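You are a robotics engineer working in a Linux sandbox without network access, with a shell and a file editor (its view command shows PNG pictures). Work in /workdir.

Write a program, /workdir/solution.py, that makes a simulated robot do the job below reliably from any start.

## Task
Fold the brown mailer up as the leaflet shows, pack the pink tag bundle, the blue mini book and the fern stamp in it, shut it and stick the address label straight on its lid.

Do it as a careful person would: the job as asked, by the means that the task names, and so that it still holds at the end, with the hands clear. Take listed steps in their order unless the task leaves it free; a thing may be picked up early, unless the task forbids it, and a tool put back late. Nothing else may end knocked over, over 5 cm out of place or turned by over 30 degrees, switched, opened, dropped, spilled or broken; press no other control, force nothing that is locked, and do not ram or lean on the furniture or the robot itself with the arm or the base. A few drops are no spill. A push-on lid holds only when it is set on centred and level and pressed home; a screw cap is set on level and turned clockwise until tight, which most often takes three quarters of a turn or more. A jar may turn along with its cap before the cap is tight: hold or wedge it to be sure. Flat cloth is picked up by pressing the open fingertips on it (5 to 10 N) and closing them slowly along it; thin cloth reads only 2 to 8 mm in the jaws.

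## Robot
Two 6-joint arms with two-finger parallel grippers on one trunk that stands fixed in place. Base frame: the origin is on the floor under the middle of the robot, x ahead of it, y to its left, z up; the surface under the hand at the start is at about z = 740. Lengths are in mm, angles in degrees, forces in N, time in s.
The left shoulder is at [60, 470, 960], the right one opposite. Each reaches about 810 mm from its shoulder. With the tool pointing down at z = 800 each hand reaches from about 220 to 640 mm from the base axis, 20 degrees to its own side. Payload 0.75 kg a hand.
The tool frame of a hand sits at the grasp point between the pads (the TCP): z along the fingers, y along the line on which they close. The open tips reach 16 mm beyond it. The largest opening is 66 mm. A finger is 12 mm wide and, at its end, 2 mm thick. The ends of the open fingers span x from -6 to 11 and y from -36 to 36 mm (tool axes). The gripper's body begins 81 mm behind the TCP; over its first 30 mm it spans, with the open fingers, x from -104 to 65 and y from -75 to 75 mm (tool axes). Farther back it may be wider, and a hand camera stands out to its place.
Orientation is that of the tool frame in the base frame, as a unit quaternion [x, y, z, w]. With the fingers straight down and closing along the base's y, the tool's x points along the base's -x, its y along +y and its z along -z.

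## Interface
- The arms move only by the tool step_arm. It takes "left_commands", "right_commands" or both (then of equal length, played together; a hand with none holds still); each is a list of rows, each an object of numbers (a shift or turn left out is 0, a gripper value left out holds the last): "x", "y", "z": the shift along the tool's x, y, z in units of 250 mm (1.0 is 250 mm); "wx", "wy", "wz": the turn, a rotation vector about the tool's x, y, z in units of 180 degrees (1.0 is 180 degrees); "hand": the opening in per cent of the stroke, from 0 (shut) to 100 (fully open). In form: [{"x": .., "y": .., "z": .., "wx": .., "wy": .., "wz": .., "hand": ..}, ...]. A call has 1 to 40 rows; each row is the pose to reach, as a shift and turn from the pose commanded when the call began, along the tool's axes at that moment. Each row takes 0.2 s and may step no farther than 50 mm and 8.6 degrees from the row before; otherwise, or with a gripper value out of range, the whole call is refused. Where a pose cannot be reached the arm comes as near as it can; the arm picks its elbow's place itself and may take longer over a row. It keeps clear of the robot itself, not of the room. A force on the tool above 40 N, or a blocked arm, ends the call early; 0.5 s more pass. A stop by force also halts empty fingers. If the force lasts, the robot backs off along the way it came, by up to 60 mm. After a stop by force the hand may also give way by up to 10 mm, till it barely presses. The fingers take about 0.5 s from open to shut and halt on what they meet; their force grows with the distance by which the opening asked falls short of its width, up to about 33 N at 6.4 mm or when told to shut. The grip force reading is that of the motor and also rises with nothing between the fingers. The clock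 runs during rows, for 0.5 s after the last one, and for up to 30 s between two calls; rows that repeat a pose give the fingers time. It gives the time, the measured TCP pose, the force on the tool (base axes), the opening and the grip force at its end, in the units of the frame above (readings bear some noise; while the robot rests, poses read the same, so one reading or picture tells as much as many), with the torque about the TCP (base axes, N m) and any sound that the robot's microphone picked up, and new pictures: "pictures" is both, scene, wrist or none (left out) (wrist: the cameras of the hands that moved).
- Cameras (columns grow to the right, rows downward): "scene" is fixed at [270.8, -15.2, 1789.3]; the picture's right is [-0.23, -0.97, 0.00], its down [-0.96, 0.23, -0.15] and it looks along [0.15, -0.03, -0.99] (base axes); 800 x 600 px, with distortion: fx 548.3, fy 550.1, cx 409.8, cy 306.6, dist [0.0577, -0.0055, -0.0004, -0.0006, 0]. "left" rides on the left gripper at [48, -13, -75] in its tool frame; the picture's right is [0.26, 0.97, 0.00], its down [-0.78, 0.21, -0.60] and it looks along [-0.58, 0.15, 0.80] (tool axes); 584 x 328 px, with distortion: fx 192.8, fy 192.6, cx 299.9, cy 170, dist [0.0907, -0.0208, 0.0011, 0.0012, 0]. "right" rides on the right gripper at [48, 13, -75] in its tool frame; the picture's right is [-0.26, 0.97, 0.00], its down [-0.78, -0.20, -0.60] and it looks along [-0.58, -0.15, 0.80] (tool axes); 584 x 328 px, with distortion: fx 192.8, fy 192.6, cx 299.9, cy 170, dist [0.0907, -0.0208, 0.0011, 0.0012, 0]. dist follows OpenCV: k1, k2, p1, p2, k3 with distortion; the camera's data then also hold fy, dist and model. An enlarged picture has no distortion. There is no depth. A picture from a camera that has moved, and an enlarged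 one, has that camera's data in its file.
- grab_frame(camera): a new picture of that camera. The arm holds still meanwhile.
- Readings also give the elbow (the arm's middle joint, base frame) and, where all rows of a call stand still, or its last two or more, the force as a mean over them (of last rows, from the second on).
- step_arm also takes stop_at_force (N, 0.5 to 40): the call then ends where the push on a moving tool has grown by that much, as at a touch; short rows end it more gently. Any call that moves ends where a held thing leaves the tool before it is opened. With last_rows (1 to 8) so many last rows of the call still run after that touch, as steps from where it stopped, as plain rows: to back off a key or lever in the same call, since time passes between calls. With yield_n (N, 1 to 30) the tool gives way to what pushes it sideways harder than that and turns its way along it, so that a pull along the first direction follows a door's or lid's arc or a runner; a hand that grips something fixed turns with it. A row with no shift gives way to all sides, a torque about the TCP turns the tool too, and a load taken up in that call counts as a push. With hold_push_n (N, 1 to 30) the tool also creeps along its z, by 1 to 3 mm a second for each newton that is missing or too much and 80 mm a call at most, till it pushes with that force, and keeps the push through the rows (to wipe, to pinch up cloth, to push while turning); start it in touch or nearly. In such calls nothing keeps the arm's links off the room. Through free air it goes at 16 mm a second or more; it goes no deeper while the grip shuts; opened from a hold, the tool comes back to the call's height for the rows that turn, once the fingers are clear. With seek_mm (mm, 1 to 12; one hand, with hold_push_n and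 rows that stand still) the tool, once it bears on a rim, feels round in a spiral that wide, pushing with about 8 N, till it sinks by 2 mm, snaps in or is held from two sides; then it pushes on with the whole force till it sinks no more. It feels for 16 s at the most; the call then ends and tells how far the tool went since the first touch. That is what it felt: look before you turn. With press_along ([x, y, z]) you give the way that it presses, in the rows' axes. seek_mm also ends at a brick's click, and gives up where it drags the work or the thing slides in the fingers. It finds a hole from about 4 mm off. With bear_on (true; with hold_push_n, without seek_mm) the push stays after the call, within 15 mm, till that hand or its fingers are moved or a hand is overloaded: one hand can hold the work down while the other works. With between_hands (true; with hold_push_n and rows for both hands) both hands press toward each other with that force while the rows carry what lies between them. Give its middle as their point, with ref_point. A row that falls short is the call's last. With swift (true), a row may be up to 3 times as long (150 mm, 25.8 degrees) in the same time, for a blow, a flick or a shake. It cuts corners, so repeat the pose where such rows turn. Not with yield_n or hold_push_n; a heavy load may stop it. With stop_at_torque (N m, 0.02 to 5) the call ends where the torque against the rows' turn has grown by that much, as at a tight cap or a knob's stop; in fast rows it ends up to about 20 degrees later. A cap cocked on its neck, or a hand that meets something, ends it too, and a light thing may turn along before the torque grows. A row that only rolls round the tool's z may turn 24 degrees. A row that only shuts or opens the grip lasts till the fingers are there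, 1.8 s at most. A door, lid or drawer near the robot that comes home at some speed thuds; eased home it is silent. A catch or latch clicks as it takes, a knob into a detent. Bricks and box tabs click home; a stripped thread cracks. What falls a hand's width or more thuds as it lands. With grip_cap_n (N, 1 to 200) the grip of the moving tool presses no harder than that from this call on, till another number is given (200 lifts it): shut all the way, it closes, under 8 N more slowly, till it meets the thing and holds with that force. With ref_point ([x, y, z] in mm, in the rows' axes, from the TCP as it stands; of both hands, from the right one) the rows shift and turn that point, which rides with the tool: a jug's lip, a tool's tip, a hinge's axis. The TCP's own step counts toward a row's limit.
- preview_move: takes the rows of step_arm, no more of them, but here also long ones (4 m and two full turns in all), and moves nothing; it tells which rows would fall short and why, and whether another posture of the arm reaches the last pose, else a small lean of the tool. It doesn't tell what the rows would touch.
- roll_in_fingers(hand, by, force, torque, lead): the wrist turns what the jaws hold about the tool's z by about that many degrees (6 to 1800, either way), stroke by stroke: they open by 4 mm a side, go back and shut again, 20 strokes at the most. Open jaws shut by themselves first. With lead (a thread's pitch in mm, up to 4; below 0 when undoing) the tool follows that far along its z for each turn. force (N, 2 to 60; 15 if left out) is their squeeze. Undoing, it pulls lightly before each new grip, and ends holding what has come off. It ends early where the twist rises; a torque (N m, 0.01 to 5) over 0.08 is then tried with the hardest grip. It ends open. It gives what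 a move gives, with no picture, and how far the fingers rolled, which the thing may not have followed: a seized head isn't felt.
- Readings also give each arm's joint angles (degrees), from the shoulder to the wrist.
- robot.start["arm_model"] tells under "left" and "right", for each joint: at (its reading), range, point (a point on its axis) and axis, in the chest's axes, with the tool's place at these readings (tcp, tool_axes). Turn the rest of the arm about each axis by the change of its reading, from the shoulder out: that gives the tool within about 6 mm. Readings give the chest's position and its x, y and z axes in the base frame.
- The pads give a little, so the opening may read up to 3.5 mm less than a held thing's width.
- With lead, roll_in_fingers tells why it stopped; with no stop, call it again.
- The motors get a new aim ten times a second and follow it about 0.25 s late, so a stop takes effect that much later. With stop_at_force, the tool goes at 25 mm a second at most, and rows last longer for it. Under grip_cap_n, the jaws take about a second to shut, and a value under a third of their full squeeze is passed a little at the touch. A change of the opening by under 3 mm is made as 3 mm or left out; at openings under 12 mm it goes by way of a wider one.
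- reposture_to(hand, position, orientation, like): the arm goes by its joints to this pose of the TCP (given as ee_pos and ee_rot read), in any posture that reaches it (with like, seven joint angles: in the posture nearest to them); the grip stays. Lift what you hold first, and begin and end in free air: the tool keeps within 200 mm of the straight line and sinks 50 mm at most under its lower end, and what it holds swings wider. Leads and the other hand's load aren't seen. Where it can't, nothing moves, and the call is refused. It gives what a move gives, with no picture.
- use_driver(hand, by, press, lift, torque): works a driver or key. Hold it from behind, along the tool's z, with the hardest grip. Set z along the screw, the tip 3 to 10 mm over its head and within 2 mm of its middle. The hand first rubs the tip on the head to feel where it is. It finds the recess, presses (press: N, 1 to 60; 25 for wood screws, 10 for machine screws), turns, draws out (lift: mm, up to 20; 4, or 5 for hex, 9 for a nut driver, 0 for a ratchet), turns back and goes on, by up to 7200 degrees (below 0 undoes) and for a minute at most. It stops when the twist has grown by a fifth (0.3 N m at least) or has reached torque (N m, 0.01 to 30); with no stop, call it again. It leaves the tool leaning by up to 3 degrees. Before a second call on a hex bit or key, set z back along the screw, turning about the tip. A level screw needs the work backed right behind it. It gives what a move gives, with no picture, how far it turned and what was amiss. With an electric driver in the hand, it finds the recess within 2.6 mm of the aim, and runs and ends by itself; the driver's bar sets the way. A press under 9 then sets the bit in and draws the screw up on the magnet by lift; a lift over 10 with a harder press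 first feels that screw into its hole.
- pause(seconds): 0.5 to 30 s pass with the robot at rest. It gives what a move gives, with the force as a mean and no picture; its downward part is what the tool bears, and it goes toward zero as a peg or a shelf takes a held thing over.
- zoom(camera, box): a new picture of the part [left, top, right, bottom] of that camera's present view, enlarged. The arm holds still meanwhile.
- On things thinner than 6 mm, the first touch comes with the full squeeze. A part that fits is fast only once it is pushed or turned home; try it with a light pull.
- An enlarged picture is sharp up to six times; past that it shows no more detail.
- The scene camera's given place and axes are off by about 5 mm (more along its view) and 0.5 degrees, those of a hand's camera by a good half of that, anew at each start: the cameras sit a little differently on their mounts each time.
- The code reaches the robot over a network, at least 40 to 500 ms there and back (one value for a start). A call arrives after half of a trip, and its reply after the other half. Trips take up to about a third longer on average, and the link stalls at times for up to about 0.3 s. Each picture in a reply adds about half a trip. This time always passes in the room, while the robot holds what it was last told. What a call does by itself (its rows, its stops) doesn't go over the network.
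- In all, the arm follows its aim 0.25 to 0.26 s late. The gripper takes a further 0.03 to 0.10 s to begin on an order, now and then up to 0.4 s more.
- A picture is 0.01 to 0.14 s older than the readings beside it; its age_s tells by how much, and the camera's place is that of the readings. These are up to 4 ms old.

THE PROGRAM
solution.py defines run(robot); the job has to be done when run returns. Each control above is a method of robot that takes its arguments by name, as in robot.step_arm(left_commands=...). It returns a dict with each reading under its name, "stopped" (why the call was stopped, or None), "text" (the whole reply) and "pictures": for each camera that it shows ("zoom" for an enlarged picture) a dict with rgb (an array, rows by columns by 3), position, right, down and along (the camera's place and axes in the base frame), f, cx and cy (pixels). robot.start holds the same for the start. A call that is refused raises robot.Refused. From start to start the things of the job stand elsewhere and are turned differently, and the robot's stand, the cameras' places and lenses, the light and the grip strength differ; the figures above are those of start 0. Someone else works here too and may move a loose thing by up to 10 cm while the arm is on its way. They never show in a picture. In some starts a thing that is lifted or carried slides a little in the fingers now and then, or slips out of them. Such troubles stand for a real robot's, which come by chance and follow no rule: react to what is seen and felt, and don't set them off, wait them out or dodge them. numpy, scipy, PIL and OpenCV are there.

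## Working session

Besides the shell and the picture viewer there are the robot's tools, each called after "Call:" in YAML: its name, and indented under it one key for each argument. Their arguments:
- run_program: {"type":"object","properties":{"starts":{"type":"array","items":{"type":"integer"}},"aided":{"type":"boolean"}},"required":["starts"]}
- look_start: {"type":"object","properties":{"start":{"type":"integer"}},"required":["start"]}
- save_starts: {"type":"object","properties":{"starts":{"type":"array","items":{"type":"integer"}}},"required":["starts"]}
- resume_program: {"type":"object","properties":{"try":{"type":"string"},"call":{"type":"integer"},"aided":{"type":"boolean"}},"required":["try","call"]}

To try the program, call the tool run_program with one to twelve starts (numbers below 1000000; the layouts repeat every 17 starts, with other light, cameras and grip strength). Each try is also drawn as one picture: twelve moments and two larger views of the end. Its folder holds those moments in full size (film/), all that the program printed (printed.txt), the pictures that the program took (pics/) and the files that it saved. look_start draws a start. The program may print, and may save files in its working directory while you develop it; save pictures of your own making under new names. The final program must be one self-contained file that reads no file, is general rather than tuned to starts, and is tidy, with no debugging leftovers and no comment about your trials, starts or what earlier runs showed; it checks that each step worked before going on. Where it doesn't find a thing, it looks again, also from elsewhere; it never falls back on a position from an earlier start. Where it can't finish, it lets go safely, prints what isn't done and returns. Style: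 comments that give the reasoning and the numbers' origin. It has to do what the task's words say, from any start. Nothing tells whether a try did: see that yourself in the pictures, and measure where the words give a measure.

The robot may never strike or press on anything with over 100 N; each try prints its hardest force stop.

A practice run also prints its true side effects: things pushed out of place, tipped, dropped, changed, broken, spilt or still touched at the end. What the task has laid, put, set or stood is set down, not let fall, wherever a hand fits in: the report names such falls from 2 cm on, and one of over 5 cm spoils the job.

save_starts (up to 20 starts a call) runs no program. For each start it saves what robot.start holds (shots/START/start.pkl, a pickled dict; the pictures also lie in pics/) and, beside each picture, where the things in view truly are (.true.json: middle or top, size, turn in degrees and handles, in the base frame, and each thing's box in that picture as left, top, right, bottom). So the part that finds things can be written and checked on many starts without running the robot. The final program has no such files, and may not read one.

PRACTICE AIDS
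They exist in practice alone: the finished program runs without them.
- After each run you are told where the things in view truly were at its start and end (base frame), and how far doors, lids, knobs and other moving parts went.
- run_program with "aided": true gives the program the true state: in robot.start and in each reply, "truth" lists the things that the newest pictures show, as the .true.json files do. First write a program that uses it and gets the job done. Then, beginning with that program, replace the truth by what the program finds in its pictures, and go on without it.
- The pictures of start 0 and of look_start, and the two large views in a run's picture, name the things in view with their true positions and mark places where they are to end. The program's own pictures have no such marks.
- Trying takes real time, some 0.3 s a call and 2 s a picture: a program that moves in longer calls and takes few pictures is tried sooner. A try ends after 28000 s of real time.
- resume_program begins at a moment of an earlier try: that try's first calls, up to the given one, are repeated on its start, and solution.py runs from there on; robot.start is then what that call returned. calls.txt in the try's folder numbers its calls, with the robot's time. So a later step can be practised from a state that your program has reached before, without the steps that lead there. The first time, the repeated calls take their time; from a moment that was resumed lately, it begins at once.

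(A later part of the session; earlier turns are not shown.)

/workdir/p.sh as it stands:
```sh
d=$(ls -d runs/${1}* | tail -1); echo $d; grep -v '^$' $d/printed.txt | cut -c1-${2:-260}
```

View /workdir/view/g.png

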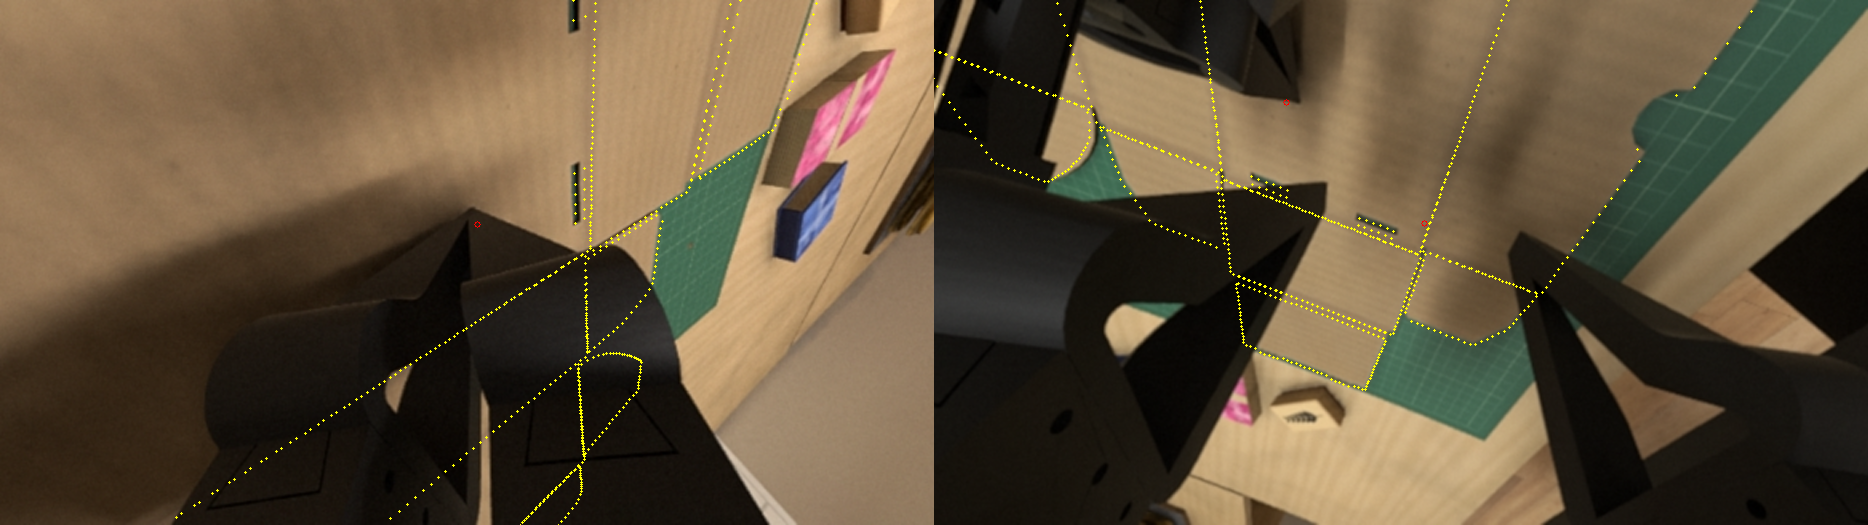

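```bash
cd /workdir; sh p.sh 021 140 | grep -A1 "  hook" | head -8; for s in 4 9 11; do echo == $s; grep -v '^$' runs/050_start$s/printed.txt | grep -v -E "find_|moved<" | cut -c1-175| head -62; done
```

```text
  hook [-1.8  2.2 -0.2] [-1.   2.1  0.5] [16.6  9.3 -2.8] [-7.6  0.9  0.3]
108 hooked  front=2 @391,-21,741 y-3 t0
--
  hook [-2.2  2.4  0.8] [-1.9  3.1  0.6] [ 2.1  6.1 -5.1] [-8.7 -1.9 -0.1]
129 hooked  front=44 @389,-22,741 y-5 t0
--
  hook [-0.7  0.3 -1.7] [-0.5 -0.8 -0.4] [-0.1 -0.   1.1] [-1.7  4.1 -0.3]
194 hooked  wingL=31 @302,-13,742 y-1 t0
== 4
survey  @299,-64,12.3 [-2.5 -1.4 -0.7] [ 1.6  0.4 -0.5 -2.  -1.   0.6] [-2.3 -0.2  0.2  4.4  2.5 -0.9]
95 124s slide<fold_box:  @394,-26,4.3
111 152s slide<fold_box:  @407,-17,0.3
  125 peek hook [14, 9, -1] F=3 @402,-18,1.3 tilt 0
135 198s hook<raise_front<fold_box: F=2 @402,-18,1.3
  151 peek hook [-1, 2, -3] F=49 @396,-19,1.3 tilt 0
161 246s hook<raise_front<fold_box: F=23 @395,-19,1.3
  180 peek dwell F=148 FeL=-31 FeR=-31 @400,-17,-0.7 tilt 0
190 307s raise_front<fold_box: F=87 FeL=-15 FeR=-15 @400,-17,-0.7
208 339s slide<fold_box: F=86 FeL=-15 FeR=-15 @333,-23,1.3
227 369s slide<fold_box: F=86 FeL=-15 FeR=-15 @326,-20,1.3
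  244 peek hook [0, 1, -1] wL=29 @322,-13,1.3 tilt 0
257 417s hook<raise_back<fold_box: F=87 FeL=-15 wL=10? FeR=-15 @322,-13,1.3
  291 peek dwell F=87 B=144 lid=-3 FeL=-15 BeL=-19 @304,-26,-5.7 tilt 0
301 516s raise_back<fold_box: F=86 B=83 FeL=-15 wL=7 FeR=-15? BeR=-7 @287,-10,-15.7
  FAILED at 301 bend_back:1173>enter:834>swing:520
the left hand cannot reach its work; letting go and looking again
307 516s fold_box: F=86 B=83 FeL=-15 wL=7 FeR=-15? BeR=-7 @287,-10,-15.7
  FAILED at 307 bend_back:1173>enter:834>swing:520
the left hand cannot reach its work; letting go and looking again
313 516s fold_box: F=86 B=83 FeL=-15 wL=7 FeR=-15? BeR=-7 @287,-10,-15.7
  FAILED at 313 bend_back:1173>enter:834>swing:520
the left hand cannot reach its work; letting go and looking again
319 516s fold_box: F=86 B=83 FeL=-15 wL=7 FeR=-15? BeR=-7 @287,-10,-15.7
  NOTE 322 right hand out of reach, approached as far as the arm can: row 13 (row 13: the arm would meet the robot's body; short by 10.0 mm and 1.0 degrees)
  NOTE 323 right hand out of reach, approached as far as the arm can: row 1 (row 1: the arm would meet the robot's body; short by 6.0 mm and 1.0 degrees)
  NOTE 326 right hand out of reach, approached as far as the arm can: row 4 (row 4: the arm would meet the robot's body; short by 4.0 mm and 0.0 degrees)
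336 558s slide<fold_box: F=85 B=75 lid=-2 FeL=-15 BeL=-7 wL=7 FeR=-15? BeR=-7 tR=3 @290,-6,-11.7
354 594s slide<fold_box: F=86 B=72 FeL=-15 BeL=-7? wL=7 FeR=-15 BeR=-7 @319,-21,-0.7
371 627s nudge_ear<fold_ear<fold_box: F=87 B=73 FeL=-15? BeL=61 wL=7? FeR=-15 BeR=-7 @319,-21,-0.7
392 681s fold_ear<fold_box: F=87 B=84 FeL=-15? BeL=85 wL=7? FeR=-15 BeR=-7 @319,-21,-0.7
409 734s fold_ear<fold_box: F=88 B=84 FeL=86 BeL=85? wL=7? FeR=-15 BeR=-7 @320,-20,-0.7
427 773s nudge_ear<fold_ear<fold_box: F=88 B=76 FeL=86 BeL=85 wL=3 FeR=-15? BeR=60 @320,-20,-0.7
449 827s fold_ear<fold_box: F=88 B=84 FeL=85 BeL=85 wL=2 FeR=-15? BeR=85 @320,-20,-0.7
462 876s fold_ear<fold_box: F=88 B=84 FeL=85 BeL=85 wL=2 FeR=86 BeR=85? @320,-20,-0.7
482 917s slide<fold_box: F=90 B=82 lid=-3 FeL=85? BeL=85? wL=2 FeR=86 BeR=85 @322,-59,-0.7
  499 peek hook [-1, 3, -1] F=88 B=80 FeL=85 BeL=85 tL=15 iL=47 FeR=86 BeR=85 @320,-53,-0.7 tilt 0
509 964s hook<build_side<fold_box: F=88 B=81 lid=-3 FeL=85? BeL=85? wL=2 tL=5 iL=21 FeR=86 BeR=85 @320,-53,-0.7
536 1011s curl_strip<build_side<fold_box: F=87 B=80 FeL=85 BeL=85 wL=2? oL=50? tL=5? iL=20? FeR=86 BeR=85 @318,-51,0.3
544 1033s roll_strip<build_side<fold_box: F=87 B=80 FeL=90 BeL=90 wL=2 oL=90 tL=29 iL=92 FeR=86 BeR=85? @318,-51,0.3
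555 1047s roll_strip<build_side<fold_box: F=87 B=82 FeL=89 BeL=89 wL=2 oL=88 tL=41 iL=99 FeR=85 BeR=85? @316,-45,0.3 tilt 10
565 1061s roll_strip<build_side<fold_box: F=87 B=82 FeL=89 BeL=89 wL=2 oL=88 tL=42 iL=99 FeR=85 BeR=85? @316,-41,0.3 tilt 8
576 1076s roll_strip<build_side<fold_box: F=87 B=82 FeL=89 BeL=89 wL=2 oL=87 tL=43 iL=97 FeR=85 BeR=85? @317,-37,-0.7 tilt 7
585 1089s roll_strip<build_side<fold_box: F=87 B=82 FeL=89 BeL=89 wL=2 oL=87 tL=43 iL=95 FeR=85 BeR=85? @327,-34,-0.7 tilt 4
594 1102s roll_strip<build_side<fold_box: F=87 B=82 FeL=89 BeL=89 wL=2 oL=87 tL=43 iL=94 FeR=85 BeR=85? @341,-31,-0.7 tilt 3
604 1115s roll_strip<build_side<fold_box: F=87 B=83 FeL=89 BeL=89 wL=2 oL=87 tL=43 iL=94 FeR=85 BeR=85? @357,-28,-0.7 tilt 3
615 1130s roll_strip<build_side<fold_box: F=87 B=83 FeL=89 BeL=89 wL=2 oL=86 tL=42 iL=91 FeR=85 BeR=85? @380,-27,-0.7
  FAILED at 615 build_side:1314>roll_strip:1305
the tabs of the left wall do not click home; letting go and looking again
626 1141s fold_box: F=88 B=82 FeL=89? BeL=89? wL=2 oL=52 tL=35 iL=73 FeR=85 BeR=85? @380,-41,1.3
  NOTE 637 stops so far: 1, the hardest at 40 N
  NOTE 637 stopped in row 28 (left hand): the force on the tool passed its limit at 40 N (the readings are from after the stop); the commanded pose is now the measured one
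  FAILED at 637 build_side:1314>roll_strip:1285>move:1768>move:513
stopped in row 28 (left hand): the force on the tool passed its limit at 40 N (the readings are from after the stop); the commanded pose is now the measured one; letting go an
  NOTE 638 stops so far: 1, the hardest at 40 N
  NOTE 639 stops so far: 1, the hardest at 40 N
  NOTE 640 stops so far: 1, the hardest at 40 N
  NOTE 641 stops so far: 1, the hardest at 40 N
  NOTE 642 stops so far: 1, the hardest at 40 N
  NOTE 643 stops so far: 1, the hardest at 40 N
  NOTE 644 stops so far: 1, the hardest at 40 N
  NOTE 645 stops so far: 1, the hardest at 40 N
== 9
survey  @357,-118,-23.8 [-8.7  0.2  0.2] [ 0.7  0.   0.2 -1.6  1.7 -3.2] [ 1.3  0.3 -0.3 -3.1  2.1 -3.6]
95 154s slide<fold_box:  @410,-80,-3.8
111 187s slide<fold_box:  @410,-81,-1.8
  127 peek hook [16, 10, -2] F=6 @405,-81,-0.8 tilt 0
137 244s hook<raise_front<fold_box: F=6 @404,-82,-0.8
  156 peek hook [0, 2, -3] F=53 @396,-81,0.2 tilt 0
166 305s hook<raise_front<fold_box: F=26 @396,-81,0.2
  182 peek dwell F=146 FeL=-27 FeR=-27 @398,-79,-0.8 tilt 0
192 371s raise_front<fold_box: F=86 FeL=-13 FeR=-13 @399,-78,-0.8
211 410s slide<fold_box: F=86 FeL=-13 FeR=-13 @334,-82,0.2
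228 444s slide<fold_box: F=86 FeL=-13 FeR=-13 @322,-83,1.2
  244 peek hook [-2, -3, -2] wR=27 @320,-87,1.2 tilt 0
257 499s hook<raise_back<fold_box: F=87 FeL=-13 FeR=-13 wR=10? @319,-87,1.2
  290 peek dwell F=86 B=149 lid=-7 FeR=-13 BeR=-31 wR=-2 @301,-74,10.2 tilt 0
300 607s raise_back<fold_box: F=85 B=87 FeL=-13? BeL=-15 oL=5 tL=-12 FeR=-12 BeR=-15 wR=6 @299,-86,15.2
  FAILED at 301 bend_back:1174>move:1768>move:493>plan:486
the right hand cannot reach [ 437. -157.  820.]; letting go and looking again
312 623s fold_box: F=85 B=87 FeL=-13? BeL=-15 oL=5 tL=-12 FeR=-12 BeR=-15 wR=6 @299,-86,15.2
  FAILED at 313 bend_back:1174>move:1768>move:493>plan:486
the right hand cannot reach [ 437. -157.  820.]; letting go and looking again
324 640s fold_box: F=85 B=87 FeL=-13? BeL=-15 oL=5 tL=-12 FeR=-12 BeR=-15 wR=6 @299,-86,15.2
  FAILED at 325 bend_back:1174>move:1768>move:493>plan:486
the right hand cannot reach [ 437. -157.  820.]; letting go and looking again
336 658s fold_box: F=85 B=87 FeL=-13? BeL=-15 oL=5 tL=-12 FeR=-12 BeR=-15 wR=6 @299,-86,15.2
349 690s slide<fold_box: F=86 B=85 FeL=-13? BeL=-15? FeR=-12 BeR=-15 wR=6 @319,-79,3.2
365 728s nudge_ear<fold_ear<fold_box: F=86 B=78 FeL=-13? BeL=63 FeR=-12 BeR=-15 @319,-79,3.2
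382 781s fold_ear<fold_box: F=86 B=87 FeL=-13? BeL=73 FeR=-12 BeR=-15 @319,-79,3.2
401 842s fold_ear<fold_box: F=88 B=87 FeL=86 BeL=73? FeR=-12 BeR=-15 @317,-78,4.2
417 884s nudge_ear<fold_ear<fold_box: F=87 B=80 FeL=86 BeL=70 FeR=-12? BeR=63 @317,-79,3.2
435 940s fold_ear<fold_box: F=87 B=89 lid=-2 FeL=86 BeL=70 FeR=-12? BeR=86 @317,-78,3.2
456 1002s fold_ear<fold_box: F=87 B=89 lid=-2 FeL=86 BeL=70 FeR=84 BeR=86? @318,-77,2.2
476 1046s slide<fold_box: F=88 B=86 lid=-2 FeL=86? BeL=70? FeR=84 BeR=86 @323,-115,1.2
  492 peek hook [-5, -1, -5] F=87 B=85 FeL=86 BeL=70 FeR=84 BeR=86 @323,-111,1.2 tilt 0
502 1099s hook<build_side<fold_box: F=88 B=85 lid=-3 FeL=86? BeL=70? oL=5 tL=-13 FeR=84 BeR=86 @323,-111,1.2
  520 peek hook [-5, 0, -5] F=87 B=84 FeL=86 BeL=70 FeR=84 BeR=86 @323,-106,1.2 tilt 0
530 1155s hook<build_side<fold_box: F=88 B=85 lid=-3 FeL=86? BeL=70? FeR=84 BeR=86 @323,-106,1.2
  549 peek hook [-2, 2, 1] F=87 B=84 FeL=86 BeL=70 tL=2 iL=63 FeR=84 BeR=86 @325,-100,0.2 tilt 0
559 1212s hook<build_side<fold_box: F=89 B=84 lid=-3 FeL=86? BeL=70? tL=2 iL=32 FeR=84 BeR=86 @324,-100,0.2
583 1263s curl_strip<build_side<fold_box: F=87 B=75 FeL=86 BeL=74 oL=49 tL=5? iL=20? FeR=84 BeR=86 @324,-99,0.2
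591 1289s roll_strip<build_side<fold_box: F=86 B=74 FeL=89 BeL=89 oL=88 tL=13 iL=109 FeR=84 BeR=86? @324,-99,0.2
598 1300s roll_strip<build_side<fold_box: F=86 B=76 FeL=89 BeL=89 oL=89 tL=22 iL=109 FeR=84 BeR=86? @323,-98,-0.8
605 1310s roll_strip<build_side<fold_box: F=86 B=78 FeL=89 BeL=89 oL=86 tL=20 iL=103 FeR=84 BeR=86? @324,-105,-1.8
615 1326s roll_strip<build_side<fold_box: F=87 B=82 FeL=89 BeL=89 oL=88 tL=42 iL=97 FeR=83 BeR=86? @324,-99,-3.8 tilt 4
623 1338s roll_strip<build_side<fold_box: F=87 B=82 FeL=90 BeL=90 oL=90 tL=36 iL=126 FeR=83? BeR=86? oR=30 @324,-122,-3.8 tilt 6
629 1347s roll_strip<build_side<fold_box: F=87 B=82 FeL=90 BeL=90 oL=90 tL=36 iL=126 FeR=83? BeR=86? oR=29 @325,-148,-3.8 tilt 5
634 1354s roll_strip<build_side<fold_box: F=87 B=83 lid=2 FeL=90 BeL=90 oL=90 tL=36 iL=127 FeR=83? BeR=86? oR=27 @326,-173,-4.8 tilt 4
  FAILED at 634 build_side:1314>roll_strip:1290>move:1768>move:493>plan:486
the left hand cannot reach [322. -93. 762.]; letting go and looking again
645 1369s fold_box: F=87 B=75 lid=-112 FeL=86 BeL=73 oL=47 tL=32 iL=76 FeR=83 BeR=86? @375,155,-8.8 tilt 70
  FAILED at 645 build_side:1313>hold:938>press:920>enter:834>swing:520
the right hand cannot reach its work; letting go and looking again
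651 1369s fold_box: F=87 B=75 lid=-112 FeL=86 BeL=73 oL=47 tL=32 iL=76 FeR=83 BeR=86? @375,155,-8.8 tilt 70
Stopped: the right hand cannot reach its work. Not done: folding the mailer, packing the pink tag bundle, packing the blue mini book, packing the fern stamp, shutting the mail
== 11
survey  @287,-7,-0.8 [-2.1  0.9  0.2] [ 1.5  0.4 -0.5 -3.4  0.1 -0.8] [-0.1  0.   0.3  0.2 -0.   2.4]
95 112s slide<fold_box:  @390,35,-2.8
114 143s slide<fold_box:  @410,39,0.2
  128 peek hook [11, 8, -2]  @403,38,0.2 tilt 0
138 186s hook<raise_front<fold_box:  @403,38,0.2
  154 peek hook [11, 7, -1] F=6 @396,36,1.2 tilt 0
164 230s hook<raise_front<fold_box: F=7 @395,34,1.2
  179 peek hook [3, 4, -4] F=50 @390,35,0.2 tilt 0
189 274s hook<raise_front<fold_box: F=22 @389,35,0.2
  208 peek dwell F=145 FeL=-22 FeR=-22 @397,37,-4.8 tilt 0
218 331s raise_front<fold_box: F=86 FeL=-10 FeR=-10 @396,37,-4.8
237 362s slide<fold_box: F=85 FeL=-10 FeR=-10 @338,29,-2.8
253 388s slide<fold_box: F=85 FeL=-10 FeR=-10 @324,24,0.2
  271 peek hook [1, 2, -2] wL=28 @319,32,0.2 tilt 0
284 432s hook<raise_back<fold_box: F=84 FeL=-10 wL=10? FeR=-10 @320,32,0.2
  311 peek dwell F=85 B=144 lid=-5 FeL=-10 BeL=-16 @297,19,-7.8 tilt 0
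321 514s raise_back<fold_box: F=84 B=83 FeL=-10 BeL=-5 wL=6 FeR=-10? BeR=-5 @282,35,-13.8
  FAILED at 322 bend_back:1174>move:1768>move:493>plan:486
the left hand cannot reach [422. 108. 818.]; letting go and looking again
333 526s fold_box: F=84 B=84 lid=-2 FeL=-10 BeL=-5? wL=6 FeR=-10? BeR=-5 @282,35,-13.8
  FAILED at 334 bend_back:1174>move:1768>move:493>plan:486
the left hand cannot reach [421. 108. 818.]; letting go and looking again
345 539s fold_box: F=84 B=84 lid=-2 FeL=-10 BeL=-5? wL=6 FeR=-10? BeR=-5 @282,35,-13.8
  FAILED at 346 bend_back:1174>move:1768>move:493>plan:486
the left hand cannot reach [421. 108. 818.]; letting go and looking again
357 551s fold_box: F=84 B=84 lid=-2 FeL=-10 BeL=-5? wL=6 FeR=-10? BeR=-5 @282,35,-13.8
376 582s slide<fold_box: F=85 B=79 FeL=-10 BeL=-5 wL=6 FeR=-10? BeR=-5? @319,52,-1.8
392 612s nudge_ear<fold_ear<fold_box: F=85 B=73 FeL=-10? BeL=61 wL=6? FeR=-8 BeR=-5 @319,53,-1.8
412 662s fold_ear<fold_box: F=85 B=84 FeL=-10? BeL=86 wL=6? FeR=-8 BeR=-5 @320,53,-1.8
431 714s fold_ear<fold_box: F=86 B=83 FeL=83 BeL=86? wL=6? FeR=-8 BeR=-5 @318,53,-1.8
449 751s nudge_ear<fold_ear<fold_box: F=86 B=75 FeL=83 BeL=86 wL=2 FeR=-8? BeR=61 @318,53,-1.8
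471 803s fold_ear<fold_box: F=86 B=83 FeL=83 BeL=86 wL=2 FeR=-8? BeR=78 @320,53,-0.8
492 857s fold_ear<fold_box: F=87 B=83 FeL=83 BeL=86 wL=2 FeR=86 BeR=78? @321,53,-0.8
  510 peek hook [-4, 0, -2] F=87 B=82 FeL=83 BeL=86 oL=14 tL=30 iL=12 FeR=86 BeR=78 @320,59,-0.8 tilt 0
520 905s hook<build_side<fold_box: F=89 B=82 lid=-3 FeL=83 BeL=86 wL=2 tL=11 FeR=86? BeR=78? @320,59,-0.8
545 947s curl_strip<build_side<fold_box: F=84 B=81 FeL=83 BeL=86 wL=2? oL=50? tL=5? iL=20? FeR=86 BeR=78 @319,62,0.2
553 968s roll_strip<build_side<fold_box: F=83 B=81 FeL=89 BeL=93 wL=2 oL=89 tL=73 iL=48 FeR=86 BeR=78? @319,62,0.2
564 981s roll_strip<build_side<fold_box: F=83 B=83 FeL=89 BeL=89 wL=2 oL=87 tL=52 iL=88 FeR=86 BeR=78? @315,65,-0.8 tilt 9
572 992s roll_strip<build_side<fold_box: F=83 B=83 FeL=89 BeL=89 wL=2 oL=87 tL=52 iL=85 FeR=86 BeR=78? @318,67,-0.8 tilt 2
582 1005s roll_strip<build_side<fold_box: F=83 B=83 FeL=89 BeL=89 wL=2 oL=86 tL=51 iL=84 FeR=86 BeR=78? @323,66,-0.8
593 1018s roll_strip<build_side<fold_box: F=83 B=83 FeL=89 BeL=89 wL=2 oL=86 tL=51 iL=84 FeR=86 BeR=78? @329,67,-0.8
601 1028s roll_strip<build_side<fold_box: F=83 B=83 FeL=89 BeL=89 wL=2 oL=87 tL=51 iL=85 FeR=86 BeR=78? @334,68,-0.8 tilt 2
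609 1040s roll_strip<build_side<fold_box: F=83 B=83 FeL=89 BeL=89 wL=2 oL=86 tL=50 iL=85 FeR=85 BeR=78? @344,69,-0.8
617 1051s roll_strip<build_side<fold_box: F=83 B=83 FeL=89 BeL=89 wL=2 oL=87 tL=52 iL=85 FeR=85 BeR=78? @351,71,-0.8 tilt 3
  FAILED at 617 build_side:1314>roll_strip:1305
the tabs of the left wall do not click home; letting go and looking again
628 1061s fold_box: F=84 B=82 lid=-2 FeL=83 BeL=86 wL=2 oL=51 tL=40 iL=67 FeR=85? BeR=78? @352,57,1.2
  NOTE 639 stops so far: 1, the hardest at 40 N
  NOTE 639 stopped in row 26 (left hand): the force on the tool passed its limit at 40 N (the readings are from after the stop); the commanded pose is now the measured one
  FAILED at 639 build_side:1314>roll_strip:1285>move:1768>move:513
stopped in row 26 (left hand): the force on the tool passed its limit at 40 N (the readings are from after the stop); the commanded pose is now the measured one; letting go an
  NOTE 640 stops so far: 1, the hardest at 40 N
  NOTE 641 stops so far: 1, the hardest at 40 N
  NOTE 642 stops so far: 1, the hardest at 40 N
  NOTE 643 stops so far: 1, the hardest at 40 N
  NOTE 644 stops so far: 1, the hardest at 40 N
  NOTE 645 stops so far: 1, the hardest at 40 N
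  NOTE 646 stops so far: 1, the hardest at 40 N
  NOTE 647 stops so far: 1, the hardest at 40 N
653 1103s fold_box: F=89 B=85 lid=-2 FeL=84 BeL=87 wL=2 oL=51 tL=46 iL=42 FeR=85? BeR=77? @352,57,1.2
  NOTE 654 stops so far: 1, the hardest at 40 N
  NOTE 655 stops so far: 1, the hardest at 40 N
```

```bash
cd /workdir; ls; wc -l src/* dev.py
```

```text
__pycache__
dev.py
ed.py
g.py
k.py
lib1.py
mk.sh
mock.py
old
p.sh
pics
q.sh
runs
shots
solution.py
src
start0
t1.py
t2.py
t3.py
t4.py
t5.py
t6.py
t7.py
t8.py
util.py
v.py
view
x1.py
   54 src/a_base.py
  178 src/b_model.py
   63 src/c_view.py
  265 src/d_arm.py
  143 src/e_fit.py
   72 src/f_survey.py
  251 src/h_bench.py
  318 src/i_fold.py
  255 src/j_pack.py
  195 dev.py
 1794 total
```

```bash
cd /workdir; cat src/a_base* src/b_model*
```

```text
import re

import numpy as np
import cv2
from scipy.spatial.transform import Rotation as Rot

X, Y, Z = np.eye(3)
TABLE = 740.0           # height of the table top, from the task


def vec(*x):
    return np.array(x, float)


def unit(v):
    v = np.asarray(v, float)
    return v / np.linalg.norm(v)


def turn(rotvec):
    """Rotation matrix of a rotation vector in degrees."""
    return cv2.Rodrigues(np.radians(np.asarray(rotvec, float)))[0]


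def turn_of(R):
    """Rotation vector of a matrix, in degrees."""
    return np.degrees(Rot.from_matrix(R).as_rotvec())


def axes(z, y):
    """Tool orientation with the fingers along z, closing as nearly as possible along y."""
    z = unit(z)
    y = unit(np.asarray(y, float) - z * np.dot(y, z))
    return np.column_stack([np.cross(y, z), y, z])


def cosd(a):
    return np.cos(np.radians(a))


def sind(a):
    return np.sin(np.radians(a))


def wrap(a, period=360.0):
    return (a + period / 2) % period - period / 2


def pointing(heading, tilt, roll=0.0):
    """Tool axes for fingers that point to this compass heading, tilt degrees below the level.

    With no roll the jaws close on a level line and the camera hangs under the hand.
    """
    return turn(Z * heading) @ turn(Y * (tilt - 90)) @ np.diag([-1.0, 1, -1]) @ turn(Z * roll)


# ---------------------------------------------------------------- the mailer
# Mailer axes: u from the front wall to the back wall, v to the left, w up from the table;
# the origin is under the middle of the bottom. Measures are those of the flat blank, in mm.
CARD = 3.0


def mirrored(half):
    return half + [(u, -v) for u, v in reversed(half)]


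def build_panels():
    """name: (parent, point on the crease, axis of folding, outline), parents first."""
    panels = {
        'bottom': (None, (0, 0), Z, mirrored([(-61.5, 93.3), (61.5, 93.3)])),
        'front': ('bottom', (-61.5, 0), Y, mirrored(
            [(-61.5, 90), (-134, 90), (-134, 11), (-127, 8), (-124, 2)])),
        'back': ('bottom', (61.5, 0), -Y, mirrored([(61.5, 90), (134.5, 90)])),
        'lid': ('back', (134.5, 0), -Y, mirrored([(134.5, 82), (255, 82)])),
        'flap': ('lid', (255, 0), -Y, mirrored(
            [(255, 77), (300, 77), (310, 74.3), (317.3, 67), (320, 57)])),
    }
    ear = [(65.3, 89.7), (65.5, 143), (69.5, 146.5), (116.6, 146.5), (130.1, 122.2), (133, 89.7)]
    wing = [(137.3, 81.7), (139.5, 92), (143.7, 101.9), (156.4, 117.8), (171, 131.8),
            (187.9, 145.2), (224.9, 145.2), (246.4, 81.7)]
    for s, n in ((1, 'L'), (-1, 'R')):
        def side(points, su=1):
            return [(su * u, s * v) for u, v in points]
        panels['front ear ' + n] = ('front', (0, s * 89.7), s * X, side(ear, -1))
        panels['back ear ' + n] = ('back', (0, s * 89.7), s * X, side(ear))
        panels['wing ' + n] = ('lid', (0, s * 81.7), s * X, side(wing))
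        panels['outer ' + n] = ('bottom', (0, s * 93.3), s * X, side(
            [(-62.7, 93.3), (-62.7, 166.5), (62.7, 166.5), (62.7, 93.3)]))
        panels['top ' + n] = ('outer ' + n, (0, s * 166.5), s * X, side(
            [(-59.3, 166.5), (-59.3, 173.1), (59.3, 173.1), (59.3, 166.5)]))
        panels['inner ' + n] = ('top ' + n, (0, s * 173.1), s * X, side(
            [(-59.3, 173.1), (-56.1, 243.4), (-44, 243.4), (-43, 246.4), (-23, 246.4), (-22, 243.4),
             (22, 243.4), (23, 246.4), (43, 246.4), (44, 243.4), (56.1, 243.4), (59.3, 173.1)]))
    return panels


PANELS = build_panels()
NAMES = list(PANELS)
SLOTS = [[(su * u, sv * v) for u, v in ((20, 84.4), (45.4, 84.4), (45.4, 89.2), (20, 89.2))]
         for su in (1, -1) for sv in (1, -1)]


def flat_cell(u, v):
    """Row and column of a point of the blank in FLAT, whose cells are half a millimetre wide."""
    return (np.clip(np.rint(2 * (u + 150)), 0, 979).astype(int),
            np.clip(np.rint(2 * (v + 260)), 0, 1039).astype(int))


def build_flat():
    flat = np.full((980, 1040), -1, np.int16)
    shapes = [(i, p[3]) for i, p in enumerate(PANELS.values())] + [(-1, s) for s in SLOTS]
    for i, outline in shapes:
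        row, col = flat_cell(*np.array(outline, float).T)
        cv2.fillPoly(flat, [np.column_stack([col, row]).astype(np.int32)], i)
    return flat


FLAT = build_flat()     # which panel each point of the blank belongs to


def build_rims(step=4.0):
    """Points along all cut edges and creases: panel, place, outward normal, whether cut."""
    rims = []
    shapes = [(i, p[3]) for i, p in enumerate(PANELS.values())] + [(0, s) for s in SLOTS]
    for i, outline in shapes:
        outline = np.array(outline, float)
        for a, b in zip(outline, np.roll(outline, -1, 0)):
            length = np.linalg.norm(b - a)
            count = int(length / step) if length > 7 else 0
            for k in range(count):
                p = a + (b - a) * (k + 0.5) / count
                n = vec(a[1] - b[1], b[0] - a[0]) / length
                if FLAT[flat_cell(*(p - 1.2 * n))] != i:
                    n = -n
                beyond = FLAT[flat_cell(*(p + 1.2 * n))]
                if beyond != i:
                    rims.append((i, *p, *n, beyond < 0))
    rims = np.array(rims)
    zero = np.zeros(len(rims))
    return (rims[:, 0].astype(int), np.column_stack([rims[:, 1:3], zero + CARD / 2]),
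            np.column_stack([rims[:, 3:5], zero]), rims[:, 5] > 0)


RIM_PANEL, RIM_POINT, RIM_NORMAL, RIM_CUT = build_rims()


class Mailer:
    """Where the mailer lies and how far each crease is folded, in degrees."""

    def __init__(self, x, y, yaw, folds=None):
        self.x, self.y, self.yaw = x, y, yaw
        self.folds = {name: 0.0 for name in NAMES}
        self.folds.update(folds or {})

    def copy(self, folds=None):
        return Mailer(self.x, self.y, self.yaw, {**self.folds, **(folds or {})})

    @property
    def R(self):
        return turn(Z * self.yaw)

    def at(self, u, v, w):
        return vec(self.x, self.y, TABLE) + self.R @ vec(u, v, w)

    def local(self, p):
        return (p - vec(self.x, self.y, TABLE)) @ self.R

    def apart(self, other):
        """How far the farthest corner of the bottom, 112 mm from its middle, is from the other's."""
        return np.hypot(self.x - other.x, self.y - other.y) + 112 * np.radians(abs(self.yaw - other.yaw))

    def frames(self):
        """Per panel, the turn and shift that take its points from the flat blank to the room."""
        frames = {}
        for name, (parent, crease, axis, _) in PANELS.items():
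            if parent is None:
                frames[name] = (self.R, vec(self.x, self.y, TABLE))
            else:
                R, t = frames[parent]
                Q, c = turn(axis * self.folds[name]), vec(*crease, CARD / 2)
                frames[name] = (R @ Q, t + R @ (c - Q @ c))
        return (np.array([f[0] for f in frames.values()]), np.array([f[1] for f in frames.values()]))

    def point(self, name, u, v, w=CARD / 2):
        """Where a point of the flat blank now is."""
        Rs, ts = self.frames()
        i = NAMES.index(name)
        return Rs[i] @ vec(u, v, w) + ts[i]

    def outline(self):
        """Points along all edges and creases."""
        Rs, ts = self.frames()
        return np.einsum('nij,nj->ni', Rs[RIM_PANEL], RIM_POINT) + ts[RIM_PANEL]

    def hits(self, eye, targets):
        """First panel on each line from eye through a target, and how far along (1: the target)."""
        first, nearest = np.full(len(targets), -1), np.full(len(targets), np.inf)
        for i, (R, t) in enumerate(zip(*self.frames())):
            start, along = (eye - t) @ R, (targets - eye) @ R
            face = CARD if start[2] > CARD / 2 else 0.0
            s = (face - start[2]) / np.where(np.abs(along[:, 2]) < 1e-9, 1e-9, along[:, 2])
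            p = start + s[:, None] * along
            hit = (FLAT[flat_cell(p[:, 0], p[:, 1])] == i) & (s > 0) & (s < nearest)
            first[hit], nearest[hit] = i, s[hit]
        return first, nearest


# ---------------------------------------------------------------- the other things
# Length, width and height, largest first: the order in which they stack.
ITEMS = {'pink tag bundle': (95, 50, 16), 'blue mini book': (76, 54, 16), 'fern stamp': (60, 40, 17)}
LABEL_SIZE, FEEDER_SIZE, FEEDER_TOP = (90, 60, 0), (112, 118, 75), TABLE + 75
LABEL_PLACE = -20       # the leaflet shows the label this far to the right of the lid's middle
HOME = (366, -20, 0)    # where both hands can work all round the built box


class Thing:
    """A block: its middle, the heading of its long side, and its size."""

    def __init__(self, centre, yaw, size):
        self.centre, self.yaw, self.size = np.array(centre, float), yaw, np.array(size, float)

    def at(self, u, v, w=0):
        return self.centre + turn(Z * self.yaw) @ vec(u, v, w)

    def corners(self, margin=0):
        return np.array([self.at(*(self.size / 2 + margin) * (u, v, w))
                         for u in (1, -1) for v in (1, -1) for w in (1, -1)])

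    def gap(self, points):
        """How near these points come to the thing, as seen from above."""
        beyond = np.abs((points - self.centre) @ turn(Z * self.yaw))[:, :2] - self.size[:2] / 2
        return np.where(beyond.max(1) > 0, np.hypot(*np.maximum(beyond, 0).T), beyond.max(1)).min()
```

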